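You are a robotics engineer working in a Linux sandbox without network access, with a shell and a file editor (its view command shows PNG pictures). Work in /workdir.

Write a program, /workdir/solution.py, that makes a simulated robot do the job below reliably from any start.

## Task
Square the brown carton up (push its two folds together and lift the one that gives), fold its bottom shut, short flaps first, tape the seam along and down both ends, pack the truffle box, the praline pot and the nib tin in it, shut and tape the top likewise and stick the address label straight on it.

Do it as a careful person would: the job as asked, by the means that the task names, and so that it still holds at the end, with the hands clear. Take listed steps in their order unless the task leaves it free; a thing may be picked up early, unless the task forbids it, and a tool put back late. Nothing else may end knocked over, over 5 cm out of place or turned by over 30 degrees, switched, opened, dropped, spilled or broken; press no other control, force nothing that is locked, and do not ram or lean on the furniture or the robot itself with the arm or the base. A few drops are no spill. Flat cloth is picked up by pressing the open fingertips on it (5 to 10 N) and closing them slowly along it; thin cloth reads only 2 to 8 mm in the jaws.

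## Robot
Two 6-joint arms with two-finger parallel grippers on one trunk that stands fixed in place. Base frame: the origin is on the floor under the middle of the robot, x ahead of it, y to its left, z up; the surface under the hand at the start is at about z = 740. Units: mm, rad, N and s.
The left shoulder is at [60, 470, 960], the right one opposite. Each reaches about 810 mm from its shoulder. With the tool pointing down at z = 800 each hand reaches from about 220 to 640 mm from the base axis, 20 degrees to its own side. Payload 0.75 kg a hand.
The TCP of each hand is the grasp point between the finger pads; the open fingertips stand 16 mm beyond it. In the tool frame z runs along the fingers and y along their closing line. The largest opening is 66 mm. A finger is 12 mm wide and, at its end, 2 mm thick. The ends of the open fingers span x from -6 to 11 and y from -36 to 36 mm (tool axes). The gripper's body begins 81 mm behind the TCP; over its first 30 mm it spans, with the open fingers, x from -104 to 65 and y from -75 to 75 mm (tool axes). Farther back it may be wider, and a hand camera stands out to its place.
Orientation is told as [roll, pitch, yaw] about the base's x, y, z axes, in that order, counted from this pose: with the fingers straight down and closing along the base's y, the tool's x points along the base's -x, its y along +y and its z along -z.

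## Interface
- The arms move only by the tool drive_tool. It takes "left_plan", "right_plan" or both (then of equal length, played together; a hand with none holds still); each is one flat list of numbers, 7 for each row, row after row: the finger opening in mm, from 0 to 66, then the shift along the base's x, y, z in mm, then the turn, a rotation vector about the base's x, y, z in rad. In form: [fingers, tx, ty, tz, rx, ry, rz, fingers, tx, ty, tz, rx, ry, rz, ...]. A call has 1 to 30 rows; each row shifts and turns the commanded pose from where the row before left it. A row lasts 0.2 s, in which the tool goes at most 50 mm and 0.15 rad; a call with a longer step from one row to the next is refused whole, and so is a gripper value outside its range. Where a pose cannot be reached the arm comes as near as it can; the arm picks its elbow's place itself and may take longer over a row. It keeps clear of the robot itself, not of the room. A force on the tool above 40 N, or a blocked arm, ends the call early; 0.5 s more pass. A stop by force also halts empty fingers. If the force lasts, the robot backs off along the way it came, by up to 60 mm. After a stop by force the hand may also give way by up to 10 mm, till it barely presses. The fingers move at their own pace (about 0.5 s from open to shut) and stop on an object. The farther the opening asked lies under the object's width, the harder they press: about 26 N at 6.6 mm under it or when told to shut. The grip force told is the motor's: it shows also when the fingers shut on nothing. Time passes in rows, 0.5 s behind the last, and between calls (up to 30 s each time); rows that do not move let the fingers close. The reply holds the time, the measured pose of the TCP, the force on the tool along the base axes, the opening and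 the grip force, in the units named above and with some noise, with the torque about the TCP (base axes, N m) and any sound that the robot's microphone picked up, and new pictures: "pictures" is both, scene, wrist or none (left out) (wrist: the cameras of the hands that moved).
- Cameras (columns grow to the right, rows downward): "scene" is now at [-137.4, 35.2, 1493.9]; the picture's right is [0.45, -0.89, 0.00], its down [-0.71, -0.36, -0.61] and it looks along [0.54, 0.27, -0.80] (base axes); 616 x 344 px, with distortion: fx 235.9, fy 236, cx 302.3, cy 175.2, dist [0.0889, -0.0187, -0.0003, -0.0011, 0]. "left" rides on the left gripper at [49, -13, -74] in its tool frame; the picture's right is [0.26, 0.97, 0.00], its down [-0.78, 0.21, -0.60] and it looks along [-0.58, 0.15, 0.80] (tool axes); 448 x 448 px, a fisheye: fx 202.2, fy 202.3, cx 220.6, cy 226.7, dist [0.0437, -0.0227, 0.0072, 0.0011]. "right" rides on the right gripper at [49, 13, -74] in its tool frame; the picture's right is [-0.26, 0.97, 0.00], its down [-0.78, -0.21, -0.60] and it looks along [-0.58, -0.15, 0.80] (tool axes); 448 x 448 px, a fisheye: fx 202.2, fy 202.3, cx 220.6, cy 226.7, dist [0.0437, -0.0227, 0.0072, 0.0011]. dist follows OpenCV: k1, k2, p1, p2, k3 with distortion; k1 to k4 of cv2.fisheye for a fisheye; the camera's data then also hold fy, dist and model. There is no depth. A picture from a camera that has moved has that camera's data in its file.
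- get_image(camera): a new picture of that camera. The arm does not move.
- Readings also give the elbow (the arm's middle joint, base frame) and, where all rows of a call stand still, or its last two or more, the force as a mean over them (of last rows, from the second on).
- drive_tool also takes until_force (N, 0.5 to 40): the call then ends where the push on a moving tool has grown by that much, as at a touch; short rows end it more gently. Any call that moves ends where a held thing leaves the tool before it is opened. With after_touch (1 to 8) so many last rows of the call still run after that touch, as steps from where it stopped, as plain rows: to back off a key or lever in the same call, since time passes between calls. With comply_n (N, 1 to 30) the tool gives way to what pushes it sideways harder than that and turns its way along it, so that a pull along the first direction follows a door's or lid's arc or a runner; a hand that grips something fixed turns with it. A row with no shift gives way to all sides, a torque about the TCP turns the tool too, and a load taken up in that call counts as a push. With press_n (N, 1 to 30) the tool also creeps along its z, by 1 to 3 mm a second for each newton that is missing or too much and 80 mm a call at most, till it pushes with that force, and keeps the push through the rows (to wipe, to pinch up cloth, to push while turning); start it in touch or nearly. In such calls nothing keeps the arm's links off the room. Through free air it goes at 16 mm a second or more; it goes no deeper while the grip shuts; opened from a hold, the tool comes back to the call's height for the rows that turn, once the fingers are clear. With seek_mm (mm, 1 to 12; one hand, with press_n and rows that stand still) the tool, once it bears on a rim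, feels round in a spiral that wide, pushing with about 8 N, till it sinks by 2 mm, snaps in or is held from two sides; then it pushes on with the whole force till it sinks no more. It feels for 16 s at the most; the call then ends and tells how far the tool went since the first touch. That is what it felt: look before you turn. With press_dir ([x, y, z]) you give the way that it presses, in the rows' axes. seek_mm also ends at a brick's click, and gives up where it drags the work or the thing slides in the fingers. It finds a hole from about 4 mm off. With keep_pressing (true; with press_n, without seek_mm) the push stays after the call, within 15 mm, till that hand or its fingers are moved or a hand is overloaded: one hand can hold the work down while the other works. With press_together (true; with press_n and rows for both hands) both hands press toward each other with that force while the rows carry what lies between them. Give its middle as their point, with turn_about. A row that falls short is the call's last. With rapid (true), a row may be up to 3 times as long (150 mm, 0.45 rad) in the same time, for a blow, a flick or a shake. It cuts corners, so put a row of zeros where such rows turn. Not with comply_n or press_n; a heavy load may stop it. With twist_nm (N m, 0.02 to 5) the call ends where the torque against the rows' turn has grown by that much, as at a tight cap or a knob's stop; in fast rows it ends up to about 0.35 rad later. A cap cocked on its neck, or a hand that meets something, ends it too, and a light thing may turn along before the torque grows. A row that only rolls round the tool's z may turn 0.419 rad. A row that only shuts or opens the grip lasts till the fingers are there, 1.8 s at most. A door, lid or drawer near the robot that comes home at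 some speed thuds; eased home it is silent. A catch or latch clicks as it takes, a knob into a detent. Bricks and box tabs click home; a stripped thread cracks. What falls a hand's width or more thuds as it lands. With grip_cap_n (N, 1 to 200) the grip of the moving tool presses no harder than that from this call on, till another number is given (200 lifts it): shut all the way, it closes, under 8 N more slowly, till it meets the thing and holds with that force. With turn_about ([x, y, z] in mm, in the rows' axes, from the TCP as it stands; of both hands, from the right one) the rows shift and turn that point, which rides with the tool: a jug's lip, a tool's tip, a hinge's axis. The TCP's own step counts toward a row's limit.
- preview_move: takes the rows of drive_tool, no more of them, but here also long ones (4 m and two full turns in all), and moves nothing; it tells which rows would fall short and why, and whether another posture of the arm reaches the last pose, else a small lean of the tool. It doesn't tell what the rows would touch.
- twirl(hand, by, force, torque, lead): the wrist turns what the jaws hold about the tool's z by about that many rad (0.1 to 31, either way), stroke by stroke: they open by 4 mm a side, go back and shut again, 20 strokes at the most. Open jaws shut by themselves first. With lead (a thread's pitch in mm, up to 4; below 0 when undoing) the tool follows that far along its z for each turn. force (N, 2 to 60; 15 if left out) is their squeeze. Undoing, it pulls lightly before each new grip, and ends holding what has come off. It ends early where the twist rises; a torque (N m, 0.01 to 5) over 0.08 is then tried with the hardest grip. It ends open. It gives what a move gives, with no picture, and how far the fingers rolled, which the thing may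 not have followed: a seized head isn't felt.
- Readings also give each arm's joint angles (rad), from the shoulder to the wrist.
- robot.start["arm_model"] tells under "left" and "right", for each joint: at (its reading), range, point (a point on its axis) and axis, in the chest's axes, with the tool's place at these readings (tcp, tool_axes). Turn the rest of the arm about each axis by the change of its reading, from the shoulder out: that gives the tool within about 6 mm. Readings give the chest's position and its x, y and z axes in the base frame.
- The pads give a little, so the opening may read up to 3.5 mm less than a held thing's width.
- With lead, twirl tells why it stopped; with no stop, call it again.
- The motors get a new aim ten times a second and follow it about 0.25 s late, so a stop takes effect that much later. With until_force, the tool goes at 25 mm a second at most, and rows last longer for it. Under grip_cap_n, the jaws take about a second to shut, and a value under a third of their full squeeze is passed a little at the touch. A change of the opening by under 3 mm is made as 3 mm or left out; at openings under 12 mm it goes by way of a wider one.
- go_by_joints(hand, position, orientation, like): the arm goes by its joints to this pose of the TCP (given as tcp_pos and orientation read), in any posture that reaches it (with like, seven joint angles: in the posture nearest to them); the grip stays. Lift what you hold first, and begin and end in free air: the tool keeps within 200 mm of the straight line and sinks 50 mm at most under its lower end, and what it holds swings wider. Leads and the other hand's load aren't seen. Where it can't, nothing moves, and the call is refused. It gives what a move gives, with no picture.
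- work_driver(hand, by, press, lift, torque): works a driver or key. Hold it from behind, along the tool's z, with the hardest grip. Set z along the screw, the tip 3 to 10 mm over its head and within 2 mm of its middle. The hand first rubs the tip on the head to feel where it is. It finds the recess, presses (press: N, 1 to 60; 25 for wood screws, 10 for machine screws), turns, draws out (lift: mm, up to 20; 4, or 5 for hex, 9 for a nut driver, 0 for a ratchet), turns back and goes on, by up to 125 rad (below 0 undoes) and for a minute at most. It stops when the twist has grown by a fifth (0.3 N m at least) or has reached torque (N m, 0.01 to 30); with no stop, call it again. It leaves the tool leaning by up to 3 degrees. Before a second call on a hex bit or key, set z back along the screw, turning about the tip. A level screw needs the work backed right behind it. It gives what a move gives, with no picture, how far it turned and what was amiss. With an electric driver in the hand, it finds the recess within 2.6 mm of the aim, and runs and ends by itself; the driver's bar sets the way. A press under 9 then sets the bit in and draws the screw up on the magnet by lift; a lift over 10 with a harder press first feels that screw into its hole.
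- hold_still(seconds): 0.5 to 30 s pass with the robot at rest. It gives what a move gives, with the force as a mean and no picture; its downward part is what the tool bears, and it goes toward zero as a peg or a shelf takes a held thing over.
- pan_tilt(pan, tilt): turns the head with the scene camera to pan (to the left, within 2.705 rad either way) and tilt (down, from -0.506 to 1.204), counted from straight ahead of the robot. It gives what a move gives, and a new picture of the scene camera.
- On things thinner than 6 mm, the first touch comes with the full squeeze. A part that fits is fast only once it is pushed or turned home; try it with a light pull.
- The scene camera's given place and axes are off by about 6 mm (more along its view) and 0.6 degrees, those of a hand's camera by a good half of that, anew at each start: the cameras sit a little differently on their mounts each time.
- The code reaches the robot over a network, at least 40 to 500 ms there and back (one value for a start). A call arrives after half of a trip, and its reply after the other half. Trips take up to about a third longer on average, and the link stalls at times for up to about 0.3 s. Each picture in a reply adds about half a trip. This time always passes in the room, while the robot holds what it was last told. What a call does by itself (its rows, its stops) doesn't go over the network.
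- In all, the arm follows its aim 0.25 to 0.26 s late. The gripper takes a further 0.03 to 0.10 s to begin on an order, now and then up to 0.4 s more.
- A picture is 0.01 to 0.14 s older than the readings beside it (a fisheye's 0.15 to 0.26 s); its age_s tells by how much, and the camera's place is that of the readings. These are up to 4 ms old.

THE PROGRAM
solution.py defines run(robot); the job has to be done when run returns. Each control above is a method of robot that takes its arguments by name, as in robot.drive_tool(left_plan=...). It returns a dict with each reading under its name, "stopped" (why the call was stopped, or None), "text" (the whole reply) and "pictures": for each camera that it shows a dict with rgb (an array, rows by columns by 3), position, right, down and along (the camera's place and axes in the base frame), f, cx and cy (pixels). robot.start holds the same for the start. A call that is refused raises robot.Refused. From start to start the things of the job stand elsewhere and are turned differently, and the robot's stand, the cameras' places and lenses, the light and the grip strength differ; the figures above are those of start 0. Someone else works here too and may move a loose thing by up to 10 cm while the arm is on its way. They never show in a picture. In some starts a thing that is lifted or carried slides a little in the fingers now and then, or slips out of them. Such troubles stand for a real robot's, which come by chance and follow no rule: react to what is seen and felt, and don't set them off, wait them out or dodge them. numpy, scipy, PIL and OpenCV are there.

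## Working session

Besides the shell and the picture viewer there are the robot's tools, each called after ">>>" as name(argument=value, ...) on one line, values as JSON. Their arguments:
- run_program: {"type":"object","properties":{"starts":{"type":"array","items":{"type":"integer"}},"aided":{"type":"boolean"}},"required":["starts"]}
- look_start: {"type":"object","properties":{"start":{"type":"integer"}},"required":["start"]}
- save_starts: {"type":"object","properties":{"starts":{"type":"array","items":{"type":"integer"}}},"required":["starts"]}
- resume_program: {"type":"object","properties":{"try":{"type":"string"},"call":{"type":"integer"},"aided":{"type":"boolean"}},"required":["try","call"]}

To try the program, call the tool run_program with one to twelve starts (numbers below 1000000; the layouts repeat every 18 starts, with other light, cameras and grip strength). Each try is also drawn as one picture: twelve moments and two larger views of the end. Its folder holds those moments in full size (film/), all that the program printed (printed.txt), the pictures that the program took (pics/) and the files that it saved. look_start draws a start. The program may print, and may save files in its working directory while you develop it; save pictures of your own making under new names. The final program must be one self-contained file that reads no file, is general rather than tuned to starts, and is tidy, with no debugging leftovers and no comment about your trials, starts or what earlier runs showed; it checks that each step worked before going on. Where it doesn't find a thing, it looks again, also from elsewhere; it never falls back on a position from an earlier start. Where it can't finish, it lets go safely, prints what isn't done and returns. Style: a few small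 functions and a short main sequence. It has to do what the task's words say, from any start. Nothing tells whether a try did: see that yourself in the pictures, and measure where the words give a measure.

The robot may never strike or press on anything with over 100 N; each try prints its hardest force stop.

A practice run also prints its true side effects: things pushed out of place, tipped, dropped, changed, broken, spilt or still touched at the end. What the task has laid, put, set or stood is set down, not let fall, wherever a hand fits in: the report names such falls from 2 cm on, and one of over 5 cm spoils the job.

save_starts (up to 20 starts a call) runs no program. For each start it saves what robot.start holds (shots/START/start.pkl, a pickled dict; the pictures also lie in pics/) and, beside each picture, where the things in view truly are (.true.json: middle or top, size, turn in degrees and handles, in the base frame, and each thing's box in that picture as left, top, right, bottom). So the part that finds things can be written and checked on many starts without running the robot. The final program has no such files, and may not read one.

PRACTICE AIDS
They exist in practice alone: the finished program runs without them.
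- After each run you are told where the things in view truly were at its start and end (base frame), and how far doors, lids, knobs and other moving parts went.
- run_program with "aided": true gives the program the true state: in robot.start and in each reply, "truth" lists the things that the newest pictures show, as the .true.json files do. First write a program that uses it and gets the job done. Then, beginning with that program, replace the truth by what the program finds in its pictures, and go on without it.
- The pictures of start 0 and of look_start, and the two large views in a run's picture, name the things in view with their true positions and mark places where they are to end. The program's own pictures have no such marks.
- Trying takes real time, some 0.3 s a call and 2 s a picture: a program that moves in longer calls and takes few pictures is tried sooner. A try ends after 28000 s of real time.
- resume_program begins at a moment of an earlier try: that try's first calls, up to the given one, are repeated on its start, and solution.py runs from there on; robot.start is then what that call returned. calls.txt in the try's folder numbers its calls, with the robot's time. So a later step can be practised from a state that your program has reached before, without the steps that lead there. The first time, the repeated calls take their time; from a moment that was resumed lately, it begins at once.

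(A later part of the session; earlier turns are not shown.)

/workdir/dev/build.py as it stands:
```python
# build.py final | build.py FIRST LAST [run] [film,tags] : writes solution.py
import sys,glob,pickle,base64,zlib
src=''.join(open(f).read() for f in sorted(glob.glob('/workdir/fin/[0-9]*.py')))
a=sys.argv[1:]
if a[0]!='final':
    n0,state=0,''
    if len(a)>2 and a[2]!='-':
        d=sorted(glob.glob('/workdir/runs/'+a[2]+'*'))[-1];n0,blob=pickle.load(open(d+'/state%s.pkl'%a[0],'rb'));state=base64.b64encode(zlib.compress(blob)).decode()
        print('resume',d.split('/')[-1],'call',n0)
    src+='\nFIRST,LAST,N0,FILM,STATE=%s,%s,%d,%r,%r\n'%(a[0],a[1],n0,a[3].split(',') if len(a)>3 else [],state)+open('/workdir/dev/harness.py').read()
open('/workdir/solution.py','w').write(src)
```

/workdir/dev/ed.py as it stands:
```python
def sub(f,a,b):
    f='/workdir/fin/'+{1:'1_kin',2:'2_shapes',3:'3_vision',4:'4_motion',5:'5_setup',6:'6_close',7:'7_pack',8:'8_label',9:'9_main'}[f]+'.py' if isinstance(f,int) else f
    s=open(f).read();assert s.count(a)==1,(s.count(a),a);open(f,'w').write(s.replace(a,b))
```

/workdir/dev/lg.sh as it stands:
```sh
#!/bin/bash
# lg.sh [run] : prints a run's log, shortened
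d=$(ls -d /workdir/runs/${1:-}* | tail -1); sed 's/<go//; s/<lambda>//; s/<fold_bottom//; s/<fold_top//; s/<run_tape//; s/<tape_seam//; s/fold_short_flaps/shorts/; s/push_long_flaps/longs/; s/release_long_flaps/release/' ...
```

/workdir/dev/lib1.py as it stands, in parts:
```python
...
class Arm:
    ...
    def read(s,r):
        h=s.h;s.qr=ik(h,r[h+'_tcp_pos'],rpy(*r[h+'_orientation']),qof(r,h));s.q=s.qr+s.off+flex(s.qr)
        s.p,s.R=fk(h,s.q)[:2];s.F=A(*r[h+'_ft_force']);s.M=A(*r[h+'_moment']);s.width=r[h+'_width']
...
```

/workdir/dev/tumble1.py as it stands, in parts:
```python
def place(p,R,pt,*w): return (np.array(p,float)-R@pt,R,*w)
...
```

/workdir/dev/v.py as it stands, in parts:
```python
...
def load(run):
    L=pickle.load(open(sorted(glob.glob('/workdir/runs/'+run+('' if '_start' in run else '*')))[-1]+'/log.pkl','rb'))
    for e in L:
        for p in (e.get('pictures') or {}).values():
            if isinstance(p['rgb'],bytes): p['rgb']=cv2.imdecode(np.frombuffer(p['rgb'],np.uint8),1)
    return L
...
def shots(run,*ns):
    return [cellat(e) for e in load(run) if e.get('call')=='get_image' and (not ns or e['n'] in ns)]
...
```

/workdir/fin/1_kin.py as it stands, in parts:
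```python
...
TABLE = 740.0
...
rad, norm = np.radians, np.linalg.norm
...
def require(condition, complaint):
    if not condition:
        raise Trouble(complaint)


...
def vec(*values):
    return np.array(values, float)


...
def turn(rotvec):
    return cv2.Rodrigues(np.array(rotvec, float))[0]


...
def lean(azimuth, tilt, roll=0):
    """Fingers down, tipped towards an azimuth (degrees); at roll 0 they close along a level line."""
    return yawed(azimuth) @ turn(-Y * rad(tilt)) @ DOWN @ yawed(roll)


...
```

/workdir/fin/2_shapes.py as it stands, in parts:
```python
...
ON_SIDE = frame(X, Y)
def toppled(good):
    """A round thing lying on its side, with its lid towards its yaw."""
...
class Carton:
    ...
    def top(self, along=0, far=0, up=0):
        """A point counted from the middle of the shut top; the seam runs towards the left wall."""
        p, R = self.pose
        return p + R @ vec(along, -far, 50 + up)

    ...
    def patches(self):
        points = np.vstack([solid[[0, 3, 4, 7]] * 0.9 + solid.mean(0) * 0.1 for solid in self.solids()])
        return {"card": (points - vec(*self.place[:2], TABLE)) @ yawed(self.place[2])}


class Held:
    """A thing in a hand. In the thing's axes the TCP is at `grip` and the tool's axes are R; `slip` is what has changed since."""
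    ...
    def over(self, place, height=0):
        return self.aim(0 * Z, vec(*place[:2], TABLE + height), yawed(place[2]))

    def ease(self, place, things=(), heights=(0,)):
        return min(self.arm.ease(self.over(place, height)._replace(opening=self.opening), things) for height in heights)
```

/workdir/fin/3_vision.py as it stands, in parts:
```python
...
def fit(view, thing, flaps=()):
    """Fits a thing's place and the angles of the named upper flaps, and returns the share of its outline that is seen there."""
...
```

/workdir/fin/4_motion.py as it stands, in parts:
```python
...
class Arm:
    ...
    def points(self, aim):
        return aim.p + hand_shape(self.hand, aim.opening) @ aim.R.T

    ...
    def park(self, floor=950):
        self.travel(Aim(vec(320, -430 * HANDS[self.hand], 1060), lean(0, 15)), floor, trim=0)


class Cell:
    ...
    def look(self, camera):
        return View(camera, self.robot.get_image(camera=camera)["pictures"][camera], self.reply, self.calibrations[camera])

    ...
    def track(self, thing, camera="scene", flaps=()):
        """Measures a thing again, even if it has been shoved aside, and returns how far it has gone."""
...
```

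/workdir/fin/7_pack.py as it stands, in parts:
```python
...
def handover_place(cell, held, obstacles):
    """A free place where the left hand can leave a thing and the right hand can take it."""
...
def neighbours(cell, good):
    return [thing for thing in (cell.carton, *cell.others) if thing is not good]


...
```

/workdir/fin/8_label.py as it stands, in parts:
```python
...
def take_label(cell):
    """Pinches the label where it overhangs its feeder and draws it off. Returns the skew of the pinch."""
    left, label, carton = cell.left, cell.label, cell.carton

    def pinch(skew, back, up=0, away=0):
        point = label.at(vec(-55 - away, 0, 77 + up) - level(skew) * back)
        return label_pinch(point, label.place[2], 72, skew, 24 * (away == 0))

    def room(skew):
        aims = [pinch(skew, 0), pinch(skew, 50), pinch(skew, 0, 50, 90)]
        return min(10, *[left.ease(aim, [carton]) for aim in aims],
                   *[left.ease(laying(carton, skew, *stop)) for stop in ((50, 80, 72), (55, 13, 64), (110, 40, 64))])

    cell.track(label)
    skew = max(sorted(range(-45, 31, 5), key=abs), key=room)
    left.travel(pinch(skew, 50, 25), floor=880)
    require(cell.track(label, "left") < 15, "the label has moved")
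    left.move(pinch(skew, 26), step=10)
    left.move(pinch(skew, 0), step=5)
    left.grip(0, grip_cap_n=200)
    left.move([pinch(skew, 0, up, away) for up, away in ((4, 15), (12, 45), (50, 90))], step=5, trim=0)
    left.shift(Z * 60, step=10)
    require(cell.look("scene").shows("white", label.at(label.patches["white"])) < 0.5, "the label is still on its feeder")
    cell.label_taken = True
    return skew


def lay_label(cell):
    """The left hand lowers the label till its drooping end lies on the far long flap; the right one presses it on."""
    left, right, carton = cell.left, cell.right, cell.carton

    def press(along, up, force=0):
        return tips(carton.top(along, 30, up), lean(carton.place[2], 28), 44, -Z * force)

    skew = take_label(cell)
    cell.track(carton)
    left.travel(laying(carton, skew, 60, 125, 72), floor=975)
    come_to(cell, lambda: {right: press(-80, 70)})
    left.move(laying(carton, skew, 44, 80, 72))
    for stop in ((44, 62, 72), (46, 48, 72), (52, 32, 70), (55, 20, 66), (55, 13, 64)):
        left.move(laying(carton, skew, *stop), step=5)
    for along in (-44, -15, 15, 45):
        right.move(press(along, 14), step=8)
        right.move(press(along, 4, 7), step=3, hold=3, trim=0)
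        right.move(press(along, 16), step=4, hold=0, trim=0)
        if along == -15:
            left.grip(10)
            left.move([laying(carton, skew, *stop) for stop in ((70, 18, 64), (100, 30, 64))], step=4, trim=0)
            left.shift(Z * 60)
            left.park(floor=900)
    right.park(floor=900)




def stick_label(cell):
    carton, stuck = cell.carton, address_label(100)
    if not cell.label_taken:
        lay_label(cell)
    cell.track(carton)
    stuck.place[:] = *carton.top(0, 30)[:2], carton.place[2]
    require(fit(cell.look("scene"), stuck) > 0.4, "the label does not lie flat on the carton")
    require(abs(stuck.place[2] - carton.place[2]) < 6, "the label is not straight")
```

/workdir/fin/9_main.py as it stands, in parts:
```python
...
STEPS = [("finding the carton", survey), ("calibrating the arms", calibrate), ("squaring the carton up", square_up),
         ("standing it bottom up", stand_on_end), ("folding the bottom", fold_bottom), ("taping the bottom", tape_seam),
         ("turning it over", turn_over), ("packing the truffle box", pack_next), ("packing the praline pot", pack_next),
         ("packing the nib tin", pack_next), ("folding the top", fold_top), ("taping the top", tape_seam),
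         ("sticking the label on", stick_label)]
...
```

View /tmp/m.png

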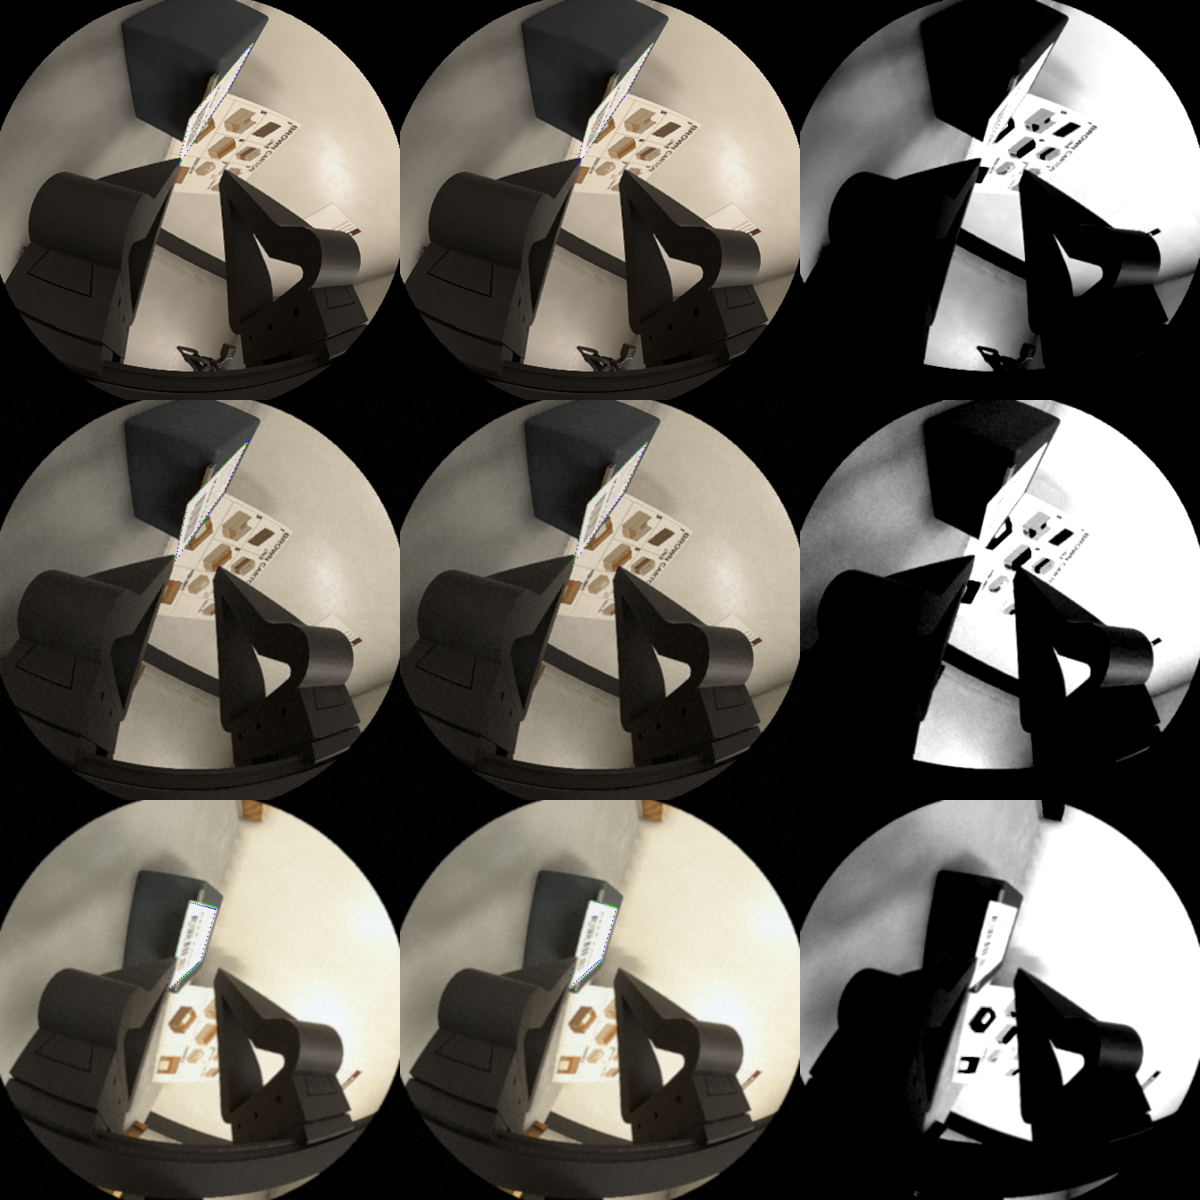

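```bash
cd /workdir && cat > /tmp/e.py <<'EOF'
exec(open('dev/ed.py').read())
sub(8,'''    require(cell.track(label, "left") < 15, "the label has moved")
''','''    require(cell.track(label) < 15, "the label has moved")
    fit(cell.look("left"), label)
''')
sub(8,'''    right.park(floor=900)




def''','''    right.park(floor=900)


def''')
sub(8,'''    stuck.place[:] = *carton.top(0, 30)[:2], carton.place[2]
''','''    stuck.place[:] = *carton.top(0, 30)[:2], carton.place[2]
    del stuck.patches["dark"]
''')
EOF
python3 /tmp/e.py; bash dev/lg.sh 081_start31 | grep -n -E "^ *3(6[0-9]|7[0-6]) |>>|== step 8" | tail -22 | cut -c1-150; sed -n '372,378p' runs/081_start31/calls.txt | cut -c1-150
```

```text
353:364 pick_up<pack_next R[316,105,826] e[0,0,1] F[0,1,2] w66.0 
354:365 pick_up<pack_next R[319,105,798] e[3,0,1] F[1,2,2] w66.0 
355:366 pick_up<pack_next R[317,104,794] e[1,-1,-3] F[2,4,4] w53.6 
356:367 lift_clear<pack_next R[315,103,876] e[-1,-3,-11] F[0,2,-7] w53.6 
362:  369 fit s carton [393,-163,124,90] q 97 err [ 0.3 -2.4 -0.1  0.4] z790
363:   >> heard: thud
364:   >> stopped in row 4 (right hand): the held thing left the tool; the commanded pose is now the measured one
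365:370 travel<set_down R[317,106,982] e[-84,224,-10] F[-1,-2,-1] w12.8 
374:371 manages<stand_back L[319,431,1067] e[2,1,0] F[5,-1,3] w66.0 
375:372 travel<park L[323,430,1056] e[3,0,-4] F[0,-1,3] w66.0 
376:373 manages<stand_back R[319,108,990] e[1,2,8] F[1,3,-4] w30.0 
377:374 travel<park R[320,-428,1081] e[0,2,21] F[5,2,1] w30.0 
378:  375 fit s carton [394,-164,124,89] q 97 err [ 0.7 -3.  -0.2 -0.2] z790
379:  375 fit s carton [394,-164,124,89] q 97 err [ 0.7 -3.  -0.2 -0.2] z790
380:  375 fit s carton [394,-164,124,89] q 78 err [ 0.7 -3.  -0.2 -0.1] z790
381:  375 fit s carton [394,-164,124,89] q 79 err [ 0.7 -2.9 -0.1 -0. ] z790
382:  375 fit s carton [394,-164,124,89] q 59 err [ 0.9 -3.  -0.2  0.1] z790
383:  375 fit s carton [394,-164,124,89] q 58 err [ 0.9 -3.  -0.2  0.1] z790
384:== step 8 packing the praline pot call 375 cpu 33
385:  376 fit s carton [394,-164,124,89] q 98 err [ 0.6 -3.  -0.1 -0.2] z790
412:== step 8 packing the praline pot call 385 cpu 48
440:== step 8 packing the praline pot call 395 cpu 63
372 763.3 s drive_tool
373 764.4 s drive_tool
374 769.5 s drive_tool
375 769.6 s get_image
376 784.5 s get_image
377 784.6 s get_image
378 784.8 s get_image
```

```bash
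cd /workdir && cat > /tmp/e.py <<'EOF'
exec(open('dev/ed.py').read())
sub('dev/build.py',"""        d=sorted(glob.glob('/workdir/runs/'+a[2]+'*'))[-1];n0,blob=pickle.load(open(d+'/state%s.pkl'%a[0],'rb'));state""","""        run,_,at=a[2].partition('@');d=sorted(glob.glob('/workdir/runs/'+run+'*'))[-1]
        n0,blob=(int(at),[e['state'] for e in pickle.load(open(d+'/log.pkl','rb')) if e.get('n')==int(at)+1][0]) if at else pickle.load(open(d+'/state%s.pkl'%a[0],'rb'));state""")
sub('dev/build.py',"+open('/workdir/dev/harness.py').read()","+open('/workdir/dev/harness.py').read()+(open(os.environ['X']).read() if 'X' in os.environ else '')")
sub('dev/build.py',"import sys,glob","import os,sys,glob")
EOF
python3 /tmp/e.py; cat > dev/x_retry.py <<'EOF'
def first(cell,f=STEPS[0][1]):
    require(cell.retrying,'test');f(cell)
STEPS[0]=(STEPS[0][0],first)
EOF
cat > /tmp/t3.py <<'EOF'
exec(open('dev/v.py').read())
# which lying poses can be stood up?
c,v=shots('081_start31',375)[0];c.edge=283;c.goods=c.goods[1:];g=c.goods[0];ob=neighbours(c,g)
for x,y in((309,190),(330,60),(420,60),(520,40),(450,300),(330,330),(350,-380)):
    o=''
    for yaw in range(0,360,30):
        ly=toppled(g);ly.place[:]=x,y,yaw
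        grasps = [Held(arm, ly, vec(14, 0, 29), turn(X * rad(aside)) @ lean(180, tilt, roll), 66) for arm in c.arms for aside in (0, -20, 20)
              for tilt, roll in ((45, 0), (45, 180), (35, 0), (33, 180), (55, 0), (22, 180))]
        h=max(grasps,key=lambda grasp: min(10, grasp.ease(ly.place, ob, (0, 90))));e=h.ease(ly.place,ob,(0,90))
        g.place[:2]=x,y;H=Held(h.arm, g, vec(-2, 0, g.size[2] / 2 + 14), ON_SIDE.T @ h.R, 66)
        try: p=handover_place(c,H,ob);lo=h.arm.points(H.over(p)._replace(opening=66))[:,2].min()-TABLE
        except Trouble: lo=-99
        o+=' %s%d/%d/%d'%(h.arm.hand[0],e,h.arm.points(h.over(ly.place)._replace(opening=66))[:,2].min()-TABLE,lo)
    print(x,y,o,flush=True)
EOF
timeout 500 python3 /tmp/t3.py
```

```text
309 190  l34/12/33 l43/12/33 l47/12/33 l30/12/33 l11/1/33 l18/14/30 l40/12/33 l45/12/33 l45/12/33 l30/12/33 l26/14/30 l27/14/30
330 60  l14/11/19 l28/12/33 l48/12/33 l30/12/33 l12/0/19 l23/12/33 l45/12/33 l32/12/33 l14/1/33 l3/0/19 r-7/11/19 l20/1/12
420 60  l-3/1/12 l16/1/33 l23/12/33 l39/12/33 l10/12/32 l10/12/33 l20/12/33 l9/1/12 r4/0/19 r-6/0/19 r-11/1/12 r-13/1/12
520 40  l-64/1/12 l-8/1/12 l5/1/12 l4/1/12 l9/13/28 l14/11/19 l13/12/33 l16/0/19 r7/0/19 r10/1/12 r-7/1/12 r-55/1/12
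450 300  l-16/1/12 l-16/2/32 l-12/1/33 l4/0/19 l18/12/33 l12/1/33 l16/12/33 l2/0/19 l-12/2/28 l-16/2/32 l-13/1/12 l5/3/30
330 330  l10/12/33 l28/12/33 l35/12/33 l26/12/33 l19/14/30 l13/0/19 l15/14/30 l25/12/33 l37/12/33 l32/12/33 l16/12/33 l10/12/12
350 -380  r10/12/32 r4/1/12 r-3/0/19 r-6/1/12 r13/3/30 r31/14/30 r12/1/12 r14/1/33 r16/12/33 r40/12/33 r40/12/33 r31/12/33
```

```bash
cd /workdir && X=dev/x_retry.py python3 dev/build.py 8 9 081_start31@374 && python3 -c "import ast;ast.parse(open('solution.py').read())"
```

```text
resume 081_start31 call 374
```

>>> resume_program(try="081_start31", call=374, aided=true)

```text
start 31: the program ran to its end; ended at 971 s after 100 calls; force stops 0; side effects: none; picture: runs/084_start31/film.png
truly, at the start (base frame, mm): truffle box middle [370.0, 201.0, 757.0], turned 4.0 degrees; brown carton inside top [383.0, -21.0, 818.0], turned -115.0 degrees; praline pot middle [352.0, 288.0, 773.0], turned 96.0 degrees; nib tin middle [491.0, 276.0, 776.0], turned 103.0 degrees; address label middle [620.0, 119.0, 815.0], turned -105.0 degrees; brown carton front bottom flap middle [343.0, -2.0, 742.0], turned to 0.0 degrees (shut 90.0, open 0.0); brown carton back bottom flap middle [279.0, -138.0, 751.0], turned to 0.0 degrees (shut 90.0, open 0.0); brown carton left bottom flap middle [361.0, 28.0, 748.0], turned to 0.0 degrees (shut 90.0, open 0.0); brown carton back wall middle [357.0, -174.0, 751.0], turned to 178.0 degrees (shut 90.0, open 0.0); brown carton left wall middle [436.0, -7.0, 748.0], turned to 2.0 degrees (shut 90.0, open 0.0); brown carton left top flap middle [510.0, -42.0, 748.0], turned to 0.0 degrees (shut 90.0, open 0.0); brown carton front top flap middle [499.0, -76.0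, 742.0], turned to 0.0 degrees (shut 90.0, open 0.0); brown carton back top flap middle [435.0, -211.0, 751.0], turned to 0.0 degrees (shut 90.0, open 0.0)
truly, at the end (base frame, mm): brown carton middle [456.0, -117.0, 790.0], turned -56.0 degrees; truffle box middle [405.0, -176.0, 763.0], turned -144.0 degrees; praline pot middle [398.0, -118.0, 781.0], turned 6.0 degrees; nib tin middle [349.0, -154.0, 783.0], turned -112.0 degrees; address label middle [620.0, 119.0, 815.0], turned -105.0 degrees; brown carton back top flap middle [330.0, -205.0, 876.0], turned to -0.0 degrees (shut 90.0, open 0.0); brown carton right top flap middle [456.0, -253.0, 872.0], turned to 0.0 degrees (shut 90.0, open 0.0); brown carton right wall middle [456.0, -253.0, 790.0], turned to 89.4 degrees (shut 90.0, open 0.0); brown carton back wall middle [330.0, -205.0, 790.0], turned to 90.6 degrees (shut 90.0, open 0.0); red tape gun middle [505.0, -512.0, 769.0], turned 19.0 degrees; brown carton front top flap middle [456.0, -117.0, 876.0], turned to -0.1 degrees (shut 90.0, open 0.0); brown carton right bottom flap middle [435.0, -222.0, 746.0], turned to 89.9 degrees (shut 90.0, open 0.0); brown carton left top flap middle [330.0, -69.0, 872.0], turned to -0.0 degrees (shut 90.0, open 0.0)
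truly, parts that move: brown carton front bottom flap turns from 90 (shut) to 0 (open) degrees: 0 at the start, 0 to 90.3 on the way, 90.2 at the end; brown carton back bottom flap turns from 90 (shut) to 0 (open) degrees: 0 at the start, 0 to 90.3 on the way, 90.2 at the end; brown carton left bottom flap turns from 90 (shut) to 0 (open) degrees: 0 at the start, 0 to 157.1 on the way, 89.9 at the end; brown carton back wall turns from 90 (shut) to 0 (open) degrees: 178 at the start, 45 to 178 on the way, 90.6 at the end; brown carton left wall turns from 90 (shut) to 0 (open) degrees: 2 at the start, 2 to 135 on the way, 89.4 at the end; brown carton left top flap turns from 90 (shut) to 0 (open) degrees: 0 at the start, 0 to 0 on the way, -0 at the end; brown carton front top flap turns from 90 (shut) to 0 (open) degrees: 0 at the start, -0.4 to 2.7 on the way, -0.1 at the end; brown carton back top flap turns from 90 (shut) to 0 (open) degrees: 0 at the start, -1.5 to 0.9 on the way, -0 at the end
Trouble with packing the praline pot: test.
```

```bash
cd /workdir && bash dev/lg.sh 084 | grep -v "fit s carton" | sed -n '8,62p' | cut -c1-125
```

```text
  381 fit s praline pot [0,0,0] q 0 err [-309. -192.  -21.] z767
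  381 fit s praline pot [311,190,110] q 94 err [ 1.7 -1.6 89. ] z767
382 travel<recover L[311,190,909] e[1,-1,-1] F[-2,3,2] w66.0 
  383 fit l praline pot [316,105,0] q 0 err [  7.2 -86.5  -0. ] z767
  383 fit l praline pot [297,187,0] q 19 err [-11.8  -4.9  -0. ] z767
  383 fit l praline pot [0,0,0] q 0 err [-309. -192.  -21.] z767
  383 fit l praline pot [312,189,110] q 72 err [ 2.8 -2.8 89.3] z767
384 travel<park L[319,429,1065] e[-1,-1,5] F[5,-2,2] w66.0 
385 travel<pick_up L[309,198,842] e[2,-4,-2] F[0,0,2] w66.0 
  386 fit l praline pot [311,189,111] q 74 err [  2.2  -2.9 -89.7] z767
387 pick_up<stand_up L[306,203,813] e[0,1,-1] F[2,0,0] w66.0 
  388 fit l praline pot [311,190,110] q 66 err [ 2.  -1.8 88.7] z767
  388 fit l praline pot [311,190,110] q 65 err [ 1.7 -1.9 89.1] z767
389 pick_up<stand_up L[304,204,796] e[-1,1,-1] F[-4,1,4] w66.0 
390 pick_up<stand_up L[305,205,768] e[-1,1,-1] F[-3,2,4] w66.0 
391 pick_up<stand_up L[307,204,768] e[1,1,-1] F[-2,2,1] w53.2 
392 lift_clear<stand_up L[307,203,861] e[2,0,2] F[1,1,-6] w53.2 
      held [82] slip [0,1,0,3,0,1] vs truth [0,-3,-2] tilt 90
394 travel<set_down L[257,159,884] e[1,0,1] F[-2,5,-2] w53.2 
395 travel<set_down L[308,100,881] e[0,0,-1] F[-2,6,0] w53.2 
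      held [0] slip [0,0,0,0,0,0] vs truth [1,-4,4] tilt 1
      held [91] slip [0,3,0,0,0,4] vs truth [-1,-4,0] tilt 1
397 set_down<hand_over L[307,99,833] e[-1,-1,-1] F[-1,-1,2] w53.2 
398 set_down<hand_over L[307,99,810] e[-1,-1,-1] F[-1,-1,1] w53.2 
399 set_down<hand_over L[309,101,795] e[1,1,-1] F[0,-1,0] w53.2 
400 set_down<hand_over L[309,101,791] e[1,1,2] F[-2,6,6] w53.2 
401 set_down<hand_over L[310,101,789] e[2,1,0] F[0,5,3] w66.0 
402 set_down<hand_over L[309,98,887] e[1,-2,4] F[1,1,-5] w66.0 
403 travel<park L[319,432,1069] e[-1,2,9] F[4,-2,2] w66.0 
  404 fit s praline pot [311,103,0] q 100 err [ 0.2 -1.8 -0. ] z773
  405 fit s nib tin [492,273,0] q 97 err [ 1.2 -2.6  0. ] z776
  406 fit s praline pot [311,103,0] q 100 err [ 0.1 -1.7 -0. ] z773
407 travel<pick_up R[313,108,871] e[2,4,-1] F[1,2,4] w66.0 
  408 fit r praline pot [313,104,0] q 100 err [ 1.8 -1.3 -0. ] z773
409 pick_up<stow R[311,102,837] e[-2,-2,-5] F[1,2,3] w66.0 
  410 fit r praline pot [312,104,0] q 96 err [ 1.4 -1.5 -0. ] z773
411 pick_up<stow R[311,100,818] e[-2,-4,-7] F[-5,-10,1] w66.0 
412 pick_up<stow R[312,102,797] e[0,-1,0] F[-4,-10,2] w66.0 
413 pick_up<stow R[314,105,798] e[2,2,1] F[-1,-3,4] w53.1 
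414 lift_clear<stow R[314,105,880] e[2,2,-7] F[1,2,-7] w53.1 
      held [93] slip [0,0,0,2,0,1] vs truth [2,-1,0] tilt 1
417 travel<set_down R[404,-116,1001] e[3,2,9] F[7,8,0] w53.1 
      held [93] slip [0,1,0,2,0,1] vs truth [1,-1,-1] tilt 1
419 set_down<stow R[402,-117,954] e[0,1,4] F[-2,-1,0] w53.1 
420 set_down<stow R[401,-118,901] e[0,0,1] F[1,2,2] w53.1 
421 set_down<stow R[400,-119,849] e[-1,0,-1] F[0,2,1] w53.1 
422 set_down<stow R[402,-118,826] e[1,1,-1] F[1,1,2] w53.1 
423 set_down<stow R[402,-118,811] e[0,0,-1] F[1,1,2] w53.1 
424 set_down<stow R[401,-119,805] e[0,-1,0] F[-1,-1,4] w53.1 
425 set_down<stow R[401,-119,804] e[0,-1,-1] F[0,-1,1] w66.0 
426 set_down<stow R[401,-119,1004] e[0,-1,4] F[3,3,-1] w66.0 
427 travel<pack_next R[401,-119,1005] e[0,-1,0] F[0,0,-4] w66.0 
429 travel<park R[319,-427,1067] e[-1,3,7] F[5,1,2] w66.0 
== step 9 packing the nib tin call 429 cpu 22
  431 fit s nib tin [493,273,0] q 98 err [ 2.1 -2.7  0. ] z776
```

```bash
cd /workdir; python3 dev/build.py 0 12 - && python3 -c "import ast;ast.parse(open('solution.py').read())"
```

```text
(no output)
```

>>> run_program(starts=[32,33,34,37,41,49], aided=true)

```text
start 32: the program ran to its end; ended at 1356 s after 632 calls; force stops 0; side effects: none; picture: runs/085_start32/film.png
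truly, at the start (base frame, mm): brown carton middle [521.0, -139.0, 742.0], turned -106.0 degrees; truffle box middle [399.0, 187.0, 757.0], turned 78.0 degrees; brown carton inside top [481.0, -127.0, 818.0], turned -106.0 degrees; praline pot middle [458.0, 61.0, 773.0], turned -46.0 degrees; nib tin middle [616.0, 263.0, 776.0], turned 177.0 degrees; address label middle [637.0, 105.0, 815.0], turned -70.0 degrees; tasting cup middle [310.0, 860.0, 759.0], turned -90.0 degrees; tasting cup middle [410.0, 860.0, 759.0], turned -90.0 degrees; name sign middle [520.0, 805.0, 778.0], turned -90.0 degrees; name sign middle [520.0, 865.0, 778.0], turned -90.0 degrees; tasting cup middle [310.0, 960.0, 759.0], turned -90.0 degrees; tasting cup middle [410.0, 960.0, 759.0], turned -90.0 degrees; name sign middle [520.0, 925.0, 778.0], turned -90.0 degrees; brown carton front bottom flap middle [438.0, -115.0, 742.0], turned to 0.0 degrees (shut 90.0, open 0.0); brown carton left bottom flap middle [452.0, -82.0, 748.0], turned to 0.0 degrees (shut 90.0, open 0.0); brown carton back bottom flap middle [396.0, -259.0, 751.0], turned to 0.0 degrees (shut 90.0, open 0.0)
truly, at the end (base frame, mm): brown carton middle [462.0, -112.0, 790.0], turned -56.0 degrees; address label middle [426.0, -139.0, 840.0], turned -146.0 degrees; brown carton right top flap middle [440.0, -219.0, 834.0], turned to 89.9 degrees (shut 90.0, open 0.0); brown carton back top flap middle [369.0, -182.0, 838.0], turned to 90.2 degrees (shut 90.0, open 0.0); brown carton right wall middle [463.0, -250.0, 790.0], turned to 87.8 degrees (shut 90.0, open 0.0); brown carton back wall middle [338.0, -203.0, 790.0], turned to 92.2 degrees (shut 90.0, open 0.0); red tape gun middle [484.0, -523.0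, 769.0], turned 10.0 degrees; brown carton front top flap middle [430.0, -134.0, 838.0], turned to 90.2 degrees (shut 90.0, open 0.0); brown carton left top flap middle [359.0, -96.0, 834.0], turned to 89.9 degrees (shut 90.0, open 0.0)
truly, parts that move: brown carton front bottom flap turns from 90 (shut) to 0 (open) degrees: 0 at the start, 0 to 90.3 on the way, 90 at the end; brown carton left bottom flap turns from 90 (shut) to 0 (open) degrees: 0 at the start, 0 to 145.2 on the way, 89.7 at the end; brown carton back bottom flap turns from 90 (shut) to 0 (open) degrees: 0 at the start, -0.1 to 90.3 on the way, 90 at the end; brown carton left wall turns from 90 (shut) to 0 (open) degrees: 2 at the start, 2 to 135 on the way, 87.8 at the end; brown carton back wall turns from 90 (shut) to 0 (open) degrees: 178 at the start, 45 to 178 on the way, 92.2 at the end; brown carton back top flap turns from 90 (shut) to 0 (open) degrees: 0 at the start, -0.8 to 90.4 on the way, 90.2 at the end; brown carton left top flap turns from 90 (shut) to 0 (open) degrees: 0 at the start, 0 to 100 on the way, 89.9 at the end; brown carton front top flap turns from 90 (shut) to 0 (open) degrees: 0 at the start, 0 to 90.3 on the way, 90.2 at the end

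start 33: the program ran to its end; ended at 952 s after 387 calls; force stops 0; side effects: none; picture: runs/085_start33/film.png
truly, at the start (base frame, mm): brown carton middle [430.0, -105.0, 742.0], turned -90.0 degrees; truffle box middle [485.0, 156.0, 757.0], turned 97.0 degrees; brown carton inside top [388.0, -105.0, 818.0], turned -90.0 degrees; praline pot middle [336.0, 164.0, 773.0], turned -71.0 degrees; nib tin middle [350.0, 289.0, 776.0], turned 134.0 degrees; address label middle [565.0, 150.0, 815.0], turned -90.0 degrees; brown carton front bottom flap middle [344.0, -105.0, 742.0], turned to 0.0 degrees (shut 90.0, open 0.0); brown carton left bottom flap middle [348.0, -70.0, 748.0], turned to 0.0 degrees (shut 90.0, open 0.0); brown carton back bottom flap middle [344.0, -255.0, 751.0], turned to 0.0 degrees (shut 90.0, open 0.0); brown carton left wall middle [430.0, -70.0, 748.0], turned to 2.0 degrees (shut 90.0, open 0.0); label feeder middle [591.0, 150.0, 777.0], turned -90.0 degrees; brown carton back wall middle [430.0, -255.0, 751.0], turned to 178.0 degrees (shut 90.0, open 0.0); brown carton left top flap middle [512.0, -70.0, 748.0], turned to 0.0 degrees (shut 90.0, open 0.0); brown carton front top flap middle [516.0, -105.0, 742.0], turned to 0.0 degrees (shut 90.0, open 0.0); brown carton back top flap middle [516.0, -255.0, 751.0], turned to 0.0 degrees (shut 90.0, open 0.0)
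truly, at the end (base frame, mm): brown carton middle [455.0, -119.0, 790.0], turned -55.0 degrees; truffle box middle [479.0, 209.0, 805.0], turned -173.0 degrees; praline pot middle [336.0, 164.0, 773.0], turned -71.0 degrees; nib tin middle [350.0, 289.0, 776.0], turned 134.0 degrees; address label middle [565.0, 150.0, 815.0], turned -90.0 degrees; brown carton back top flap middle [330.0, -208.0, 876.0], turned to 1.0 degrees (shut 90.0, open 0.0); brown carton right top flap middle [456.0, -255.0, 872.0], turned to 0.0 degrees (shut 90.0, open 0.0); brown carton right wall middle [456.0, -255.0, 790.0], turned to 89.5 degrees (shut 90.0, open 0.0); brown carton back wall middle [329.0, -208.0, 790.0], turned to 90.5 degrees (shut 90.0, open 0.0); red tape gun middle [455.0, -574.0, 769.0], turned 11.0 degrees; brown carton front top flap middle [454.0, -119.0, 876.0], turned to 0.6 degrees (shut 90.0, open 0.0); brown carton right bottom flap middle [434.0, -224.0, 746.0], turned to 89.9 degrees (shut 90.0, open 0.0); brown carton left top flap middle [328.0, -72.0, 872.0], turned to -0.0 degrees (shut 90.0, open 0.0); brown carton front bottom flap middle [423.0, -141.0, 742.0], turned to 90.1 degrees (shut 90.0, open 0.0); brown carton left wall middle [328.0, -72.0, 790.0], turned to 89.5 degrees (shut 90.0, open 0.0)
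truly, parts that move: brown carton front bottom flap turns from 90 (shut) to 0 (open) degrees: 0 at the start, 0 to 90.3 on the way, 90.1 at the end; brown carton left bottom flap turns from 90 (shut) to 0 (open) degrees: 0 at the start, 0 to 146 on the way, 89.9 at the end; brown carton back bottom flap turns from 90 (shut) to 0 (open) degrees: 0 at the start, -0.5 to 90.3 on the way, 90.2 at the end; brown carton left wall turns from 90 (shut) to 0 (open) degrees: 2 at the start, 2 to 135 on the way, 89.5 at the end; brown carton back wall turns from 90 (shut) to 0 (open) degrees: 178 at the start, 45 to 178 on the way, 90.5 at the end; brown carton left top flap turns from 90 (shut) to 0 (open) degrees: 0 at the start, 0 to 0 on the way, -0 at the end; brown carton front top flap turns from 90 (shut) to 0 (open) degrees: 0 at the start, 0 to 3.3 on the way, 0.6 at the end; brown carton back top flap turns from 90 (shut) to 0 (open) degrees: 0 at the start, -1.1 to 1.5 on the way, 1 at the end
Trouble with packing the truffle box: a pose is out of reach.
Trouble with packing the truffle box: a pose is out of reach.
Trouble with packing the truffle box: the truffle box does not stay in its place.
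Trouble with packing the truffle box: the truffle box does not stay in its place.
Not done: packing the truffle box, packing the praline pot, packing the nib tin, folding the top, taping the top, sticking the label on.

start 34: the program ran to its end; ended at 1357 s after 658 calls; force stops 0; side effects: none; picture: runs/085_start34/film.png
truly, at the start (base frame, mm): truffle box middle [491.0, 250.0, 757.0], turned -16.0 degrees; brown carton inside top [438.0, -55.0, 818.0], turned -90.0 degrees; praline pot middle [433.0, 100.0, 773.0], turned 143.0 degrees; nib tin middle [419.0, 339.0, 776.0], turned 61.0 degrees; address label middle [615.0, 200.0, 815.0], turned -90.0 degrees; brown carton left bottom flap middle [398.0, -20.0, 748.0], turned to 0.0 degrees (shut 90.0, open 0.0); brown carton front bottom flap middle [394.0, -55.0, 742.0], turned to 0.0 degrees (shut 90.0, open 0.0); brown carton back bottom flap middle [394.0, -205.0, 751.0], turned to 0.0 degrees (shut 90.0, open 0.0); label feeder middle [641.0, 200.0, 777.0], turned -90.0 degrees; brown carton left wall middle [480.0, -20.0, 748.0], turned to 2.0 degrees (shut 90.0, open 0.0); brown carton back wall middle [480.0, -205.0, 751.0], turned to 178.0 degrees (shut 90.0, open 0.0); brown carton left top flap middle [562.0, -20.0, 748.0], turned to 0.0 degrees (shut 90.0, open 0.0); brown carton front top flap middle [566.0, -55.0, 742.0], turned to 0.0 degrees (shut 90.0, open 0.0); brown carton back top flap middle [566.0, -205.0, 751.0], turned to 0.0 degrees (shut 90.0, open 0.0)
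truly, at the end (base frame, mm): brown carton middle [465.0, -117.0, 790.0], turned -55.0 degrees; address label middle [431.0, -149.0, 840.0], turned -145.0 degrees; brown carton right top flap middle [445.0, -225.0, 834.0], turned to 89.9 degrees (shut 90.0, open 0.0); brown carton back top flap middle [374.0, -189.0, 838.0], turned to 90.2 degrees (shut 90.0, open 0.0); brown carton back wall middle [343.0, -211.0, 790.0], turned to 92.2 degrees (shut 90.0, open 0.0); brown carton right wall middle [468.0, -255.0, 790.0], turned to 87.8 degrees (shut 90.0, open 0.0); red tape gun middle [505.0, -460.0, 769.0], turned 14.0 degrees; brown carton front top flap middle [434.0, -139.0, 838.0], turned to 90.2 degrees (shut 90.0, open 0.0); brown carton left top flap middle [362.0, -103.0, 834.0], turned to 89.9 degrees (shut 90.0, open 0.0)
truly, parts that move: brown carton left bottom flap turns from 90 (shut) to 0 (open) degrees: 0 at the start, 0 to 144.6 on the way, 89.7 at the end; brown carton front bottom flap turns from 90 (shut) to 0 (open) degrees: 0 at the start, 0 to 90.3 on the way, 90 at the end; brown carton back bottom flap turns from 90 (shut) to 0 (open) degrees: 0 at the start, -0.3 to 90.3 on the way, 90 at the end; brown carton left wall turns from 90 (shut) to 0 (open) degrees: 2 at the start, 2 to 135 on the way, 87.8 at the end; brown carton back wall turns from 90 (shut) to 0 (open) degrees: 178 at the start, 45 to 178 on the way, 92.2 at the end; brown carton left top flap turns from 90 (shut) to 0 (open) degrees: 0 at the start, 0 to 99.9 on the way, 89.9 at the end; brown carton front top flap turns from 90 (shut) to 0 (open) degrees: 0 at the start, -0.2 to 90.3 on the way, 90.2 at the end; brown carton back top flap turns from 90 (shut) to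 0 (open) degrees: 0 at the start, -0.6 to 90.4 on the way, 90.2 at the end
Trouble with packing the truffle box: stopped in row 11 (right hand): the held thing left the tool; the commanded pose is now the measured one.
Trouble with taping the top: stopped in row 6 (right hand): the held thing left the tool; the commanded pose is now the measured one.

start 37: the program ran to its end; ended at 1453 s after 626 calls; force stops 0; side effects: none; picture: runs/085_start37/film.png
truly, at the start (base frame, mm): truffle box middle [495.0, 131.0, 757.0], turned 169.0 degrees; brown carton inside top [438.0, -55.0, 818.0], turned -90.0 degrees; praline pot middle [369.0, 118.0, 773.0], turned -7.0 degrees; nib tin middle [342.0, 278.0, 776.0], turned -19.0 degrees; address label middle [615.0, 200.0, 815.0], turned -90.0 degrees; brown carton front bottom flap middle [394.0, -55.0, 742.0], turned to 0.0 degrees (shut 90.0, open 0.0); brown carton left bottom flap middle [398.0, -20.0, 748.0], turned to 0.0 degrees (shut 90.0, open 0.0); brown carton back bottom flap middle [394.0, -205.0, 751.0], turned to 0.0 degrees (shut 90.0, open 0.0); label feeder middle [641.0, 200.0, 777.0], turned -90.0 degrees; brown carton left wall middle [480.0, -20.0, 748.0], turned to 2.0 degrees (shut 90.0, open 0.0); brown carton back wall middle [480.0, -205.0, 751.0], turned to 178.0 degrees (shut 90.0, open 0.0); brown carton left top flap middle [562.0, -20.0, 748.0], turned to 0.0 degrees (shut 90.0, open 0.0); brown carton front top flap middle [566.0, -55.0, 742.0], turned to 0.0 degrees (shut 90.0, open 0.0); brown carton back top flap middle [566.0, -205.0, 751.0], turned to 0.0 degrees (shut 90.0, open 0.0)
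truly, at the end (base frame, mm): brown carton middle [461.0, -120.0, 790.0], turned -56.0 degrees; address label middle [424.0, -150.0, 840.0], turned -146.0 degrees; brown carton right top flap middle [439.0, -226.0, 834.0], turned to 89.9 degrees (shut 90.0, open 0.0); brown carton back top flap middle [367.0, -188.0, 838.0], turned to 90.2 degrees (shut 90.0, open 0.0); brown carton back wall middle [335.0, -209.0, 790.0], turned to 91.3 degrees (shut 90.0, open 0.0); brown carton right wall middle [461.0, -257.0, 790.0], turned to 88.7 degrees (shut 90.0, open 0.0); red tape gun middle [508.0, -465.0, 769.0], turned 9.0 degrees; brown carton front top flap middle [429.0, -141.0, 838.0], turned to 90.2 degrees (shut 90.0, open 0.0); brown carton left top flap middle [357.0, -103.0, 834.0], turned to 89.9 degrees (shut 90.0, open 0.0)
truly, parts that move: brown carton front bottom flap turns from 90 (shut) to 0 (open) degrees: 0 at the start, -0.8 to 90.3 on the way, 90 at the end; brown carton left bottom flap turns from 90 (shut) to 0 (open) degrees: 0 at the start, 0 to 149 on the way, 89.7 at the end; brown carton back bottom flap turns from 90 (shut) to 0 (open) degrees: 0 at the start, -1.7 to 90.3 on the way, 90 at the end; brown carton left wall turns from 90 (shut) to 0 (open) degrees: 2 at the start, 2 to 135 on the way, 88.7 at the end; brown carton back wall turns from 90 (shut) to 0 (open) degrees: 178 at the start, 45 to 178 on the way, 91.3 at the end; brown carton left top flap turns from 90 (shut) to 0 (open) degrees: 0 at the start, 0 to 99.9 on the way, 89.9 at the end; brown carton front top flap turns from 90 (shut) to 0 (open) degrees: 0 at the start, 0 to 90.3 on the way, 90.2 at the end; brown carton back top flap turns from 90 (shut) to 0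 (open) degrees: 0 at the start, -1.4 to 90.5 on the way, 90.2 at the end

start 41: the program ran to its end; ended at 1316 s after 636 calls; force stops 0; side effects: none; picture: runs/085_start41/film.png
truly, at the start (base frame, mm): truffle box middle [505.0, 219.0, 757.0], turned 112.0 degrees; brown carton inside top [465.0, -53.0, 818.0], turned -90.0 degrees; praline pot middle [396.0, 134.0, 773.0], turned 70.0 degrees; nib tin middle [405.0, 275.0, 776.0], turned -57.0 degrees; address label middle [680.0, 174.0, 815.0], turned -54.0 degrees; brown carton front bottom flap middle [421.0, -53.0, 742.0], turned to 0.0 degrees (shut 90.0, open 0.0); brown carton left bottom flap middle [425.0, -18.0, 748.0], turned to 0.0 degrees (shut 90.0, open 0.0); brown carton back bottom flap middle [422.0, -203.0, 751.0], turned to 0.0 degrees (shut 90.0, open 0.0); brown carton left wall middle [507.0, -18.0, 748.0], turned to 2.0 degrees (shut 90.0, open 0.0); brown carton back wall middle [508.0, -203.0, 751.0], turned to 178.0 degrees (shut 90.0, open 0.0); brown carton left top flap middle [589.0, -17.0, 748.0], turned to 0.0 degrees (shut 90.0, open 0.0); brown carton front top flap middle [594.0, -52.0, 742.0], turned to 0.0 degrees (shut 90.0, open 0.0); brown carton back top flap middle [594.0, -202.0, 751.0], turned to 0.0 degrees (shut 90.0, open 0.0); label feeder middle [701.0, 189.0, 777.0], turned -54.0 degrees
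truly, at the end (base frame, mm): brown carton middle [450.0, -114.0, 790.0], turned -55.0 degrees; address label middle [415.0, -137.0, 840.0], turned -145.0 degrees; brown carton right top flap middle [428.0, -220.0, 834.0], turned to 89.9 degrees (shut 90.0, open 0.0); brown carton back top flap middle [357.0, -183.0, 838.0], turned to 90.2 degrees (shut 90.0, open 0.0); brown carton right wall middle [451.0, -251.0, 790.0], turned to 88.3 degrees (shut 90.0, open 0.0); brown carton back wall middle [325.0, -205.0, 790.0], turned to 91.7 degrees (shut 90.0, open 0.0); brown carton front top flap middle [418.0, -136.0, 838.0], turned to 90.2 degrees (shut 90.0, open 0.0); brown carton left top flap middle [346.0, -98.0, 834.0], turned to 89.9 degrees (shut 90.0, open 0.0); red tape gun middle [625.0, -457.0, 769.0], turned -26.0 degrees
truly, parts that move: brown carton front bottom flap turns from 90 (shut) to 0 (open) degrees: 0 at the start, 0 to 90.3 on the way, 90 at the end; brown carton left bottom flap turns from 90 (shut) to 0 (open) degrees: 0 at the start, 0 to 144.2 on the way, 89.7 at the end; brown carton back bottom flap turns from 90 (shut) to 0 (open) degrees: 0 at the start, 0 to 90.3 on the way, 90 at the end; brown carton left wall turns from 90 (shut) to 0 (open) degrees: 2 at the start, 2 to 135 on the way, 88.3 at the end; brown carton back wall turns from 90 (shut) to 0 (open) degrees: 178 at the start, 45 to 178 on the way, 91.7 at the end; brown carton left top flap turns from 90 (shut) to 0 (open) degrees: 0 at the start, 0 to 99.9 on the way, 89.9 at the end; brown carton front top flap turns from 90 (shut) to 0 (open) degrees: 0 at the start, 0 to 90.3 on the way, 90.2 at the end; brown carton back top flap turns from 90 (shut) to 0 (open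) degrees: 0 at the start, -1.1 to 90.4 on the way, 90.2 at the end

start 49: the program ran to its end; ended at 1303 s after 643 calls; force stops 0; side effects: none; picture: runs/085_start49/film.png
truly, at the start (base frame, mm): truffle box middle [370.0, 201.0, 757.0], turned 4.0 degrees; brown carton inside top [383.0, -21.0, 818.0], turned -115.0 degrees; praline pot middle [352.0, 288.0, 773.0], turned 96.0 degrees; nib tin middle [491.0, 276.0, 776.0], turned 103.0 degrees; address label middle [620.0, 119.0, 815.0], turned -105.0 degrees; brown carton back bottom flap middle [279.0, -138.0, 751.0], turned to 0.0 degrees (shut 90.0, open 0.0); brown carton front bottom flap middle [343.0, -2.0, 742.0], turned to 0.0 degrees (shut 90.0, open 0.0); brown carton back wall middle [357.0, -174.0, 751.0], turned to 178.0 degrees (shut 90.0, open 0.0); brown carton left bottom flap middle [361.0, 28.0, 748.0], turned to 0.0 degrees (shut 90.0, open 0.0); brown carton left wall middle [436.0, -7.0, 748.0], turned to 2.0 degrees (shut 90.0, open 0.0); brown carton back top flap middle [435.0, -211.0, 751.0], turned to 0.0 degrees (shut 90.0, open 0.0); brown carton front top flap middle [499.0, -76.0, 742.0], turned to 0.0 degrees (shut 90.0, open 0.0); brown carton left top flap middle [510.0, -42.0, 748.0], turned to 0.0 degrees (shut 90.0, open 0.0); label feeder middle [645.0, 112.0, 777.0], turned -105.0 degrees
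truly, at the end (base frame, mm): brown carton middle [455.0, -113.0, 790.0], turned -57.0 degrees; address label middle [418.0, -139.0, 840.0], turned -147.0 degrees; brown carton right top flap middle [432.0, -220.0, 834.0], turned to 89.9 degrees (shut 90.0, open 0.0); brown carton back top flap middle [362.0, -182.0, 838.0], turned to 90.2 degrees (shut 90.0, open 0.0); brown carton right wall middle [454.0, -251.0, 790.0], turned to 87.5 degrees (shut 90.0, open 0.0); brown carton back wall middle [330.0, -203.0, 790.0], turned to 92.5 degrees (shut 90.0, open 0.0); red tape gun middle [508.0, -452.0, 769.0], turned 20.0 degrees; brown carton front top flap middle [423.0, -134.0, 838.0], turned to 90.2 degrees (shut 90.0, open 0.0); brown carton left top flap middle [353.0, -96.0, 834.0], turned to 89.9 degrees (shut 90.0, open 0.0)
truly, parts that move: brown carton back bottom flap turns from 90 (shut) to 0 (open) degrees: 0 at the start, -0.4 to 90.3 on the way, 90 at the end; brown carton front bottom flap turns from 90 (shut) to 0 (open) degrees: 0 at the start, 0 to 90.3 on the way, 90 at the end; brown carton back wall turns from 90 (shut) to 0 (open) degrees: 178 at the start, 45 to 178 on the way, 92.5 at the end; brown carton left bottom flap turns from 90 (shut) to 0 (open) degrees: 0 at the start, 0 to 147.3 on the way, 89.7 at the end; brown carton left wall turns from 90 (shut) to 0 (open) degrees: 2 at the start, 2 to 135 on the way, 87.5 at the end; brown carton back top flap turns from 90 (shut) to 0 (open) degrees: 0 at the start, 0 to 90.4 on the way, 90.2 at the end; brown carton front top flap turns from 90 (shut) to 0 (open) degrees: 0 at the start, -2.3 to 90.3 on the way, 90.2 at the end; brown carton left top flap turns from 90 (shut) to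 0 (open) degrees: 0 at the start, 0 to 99.9 on the way, 89.9 at the end
```

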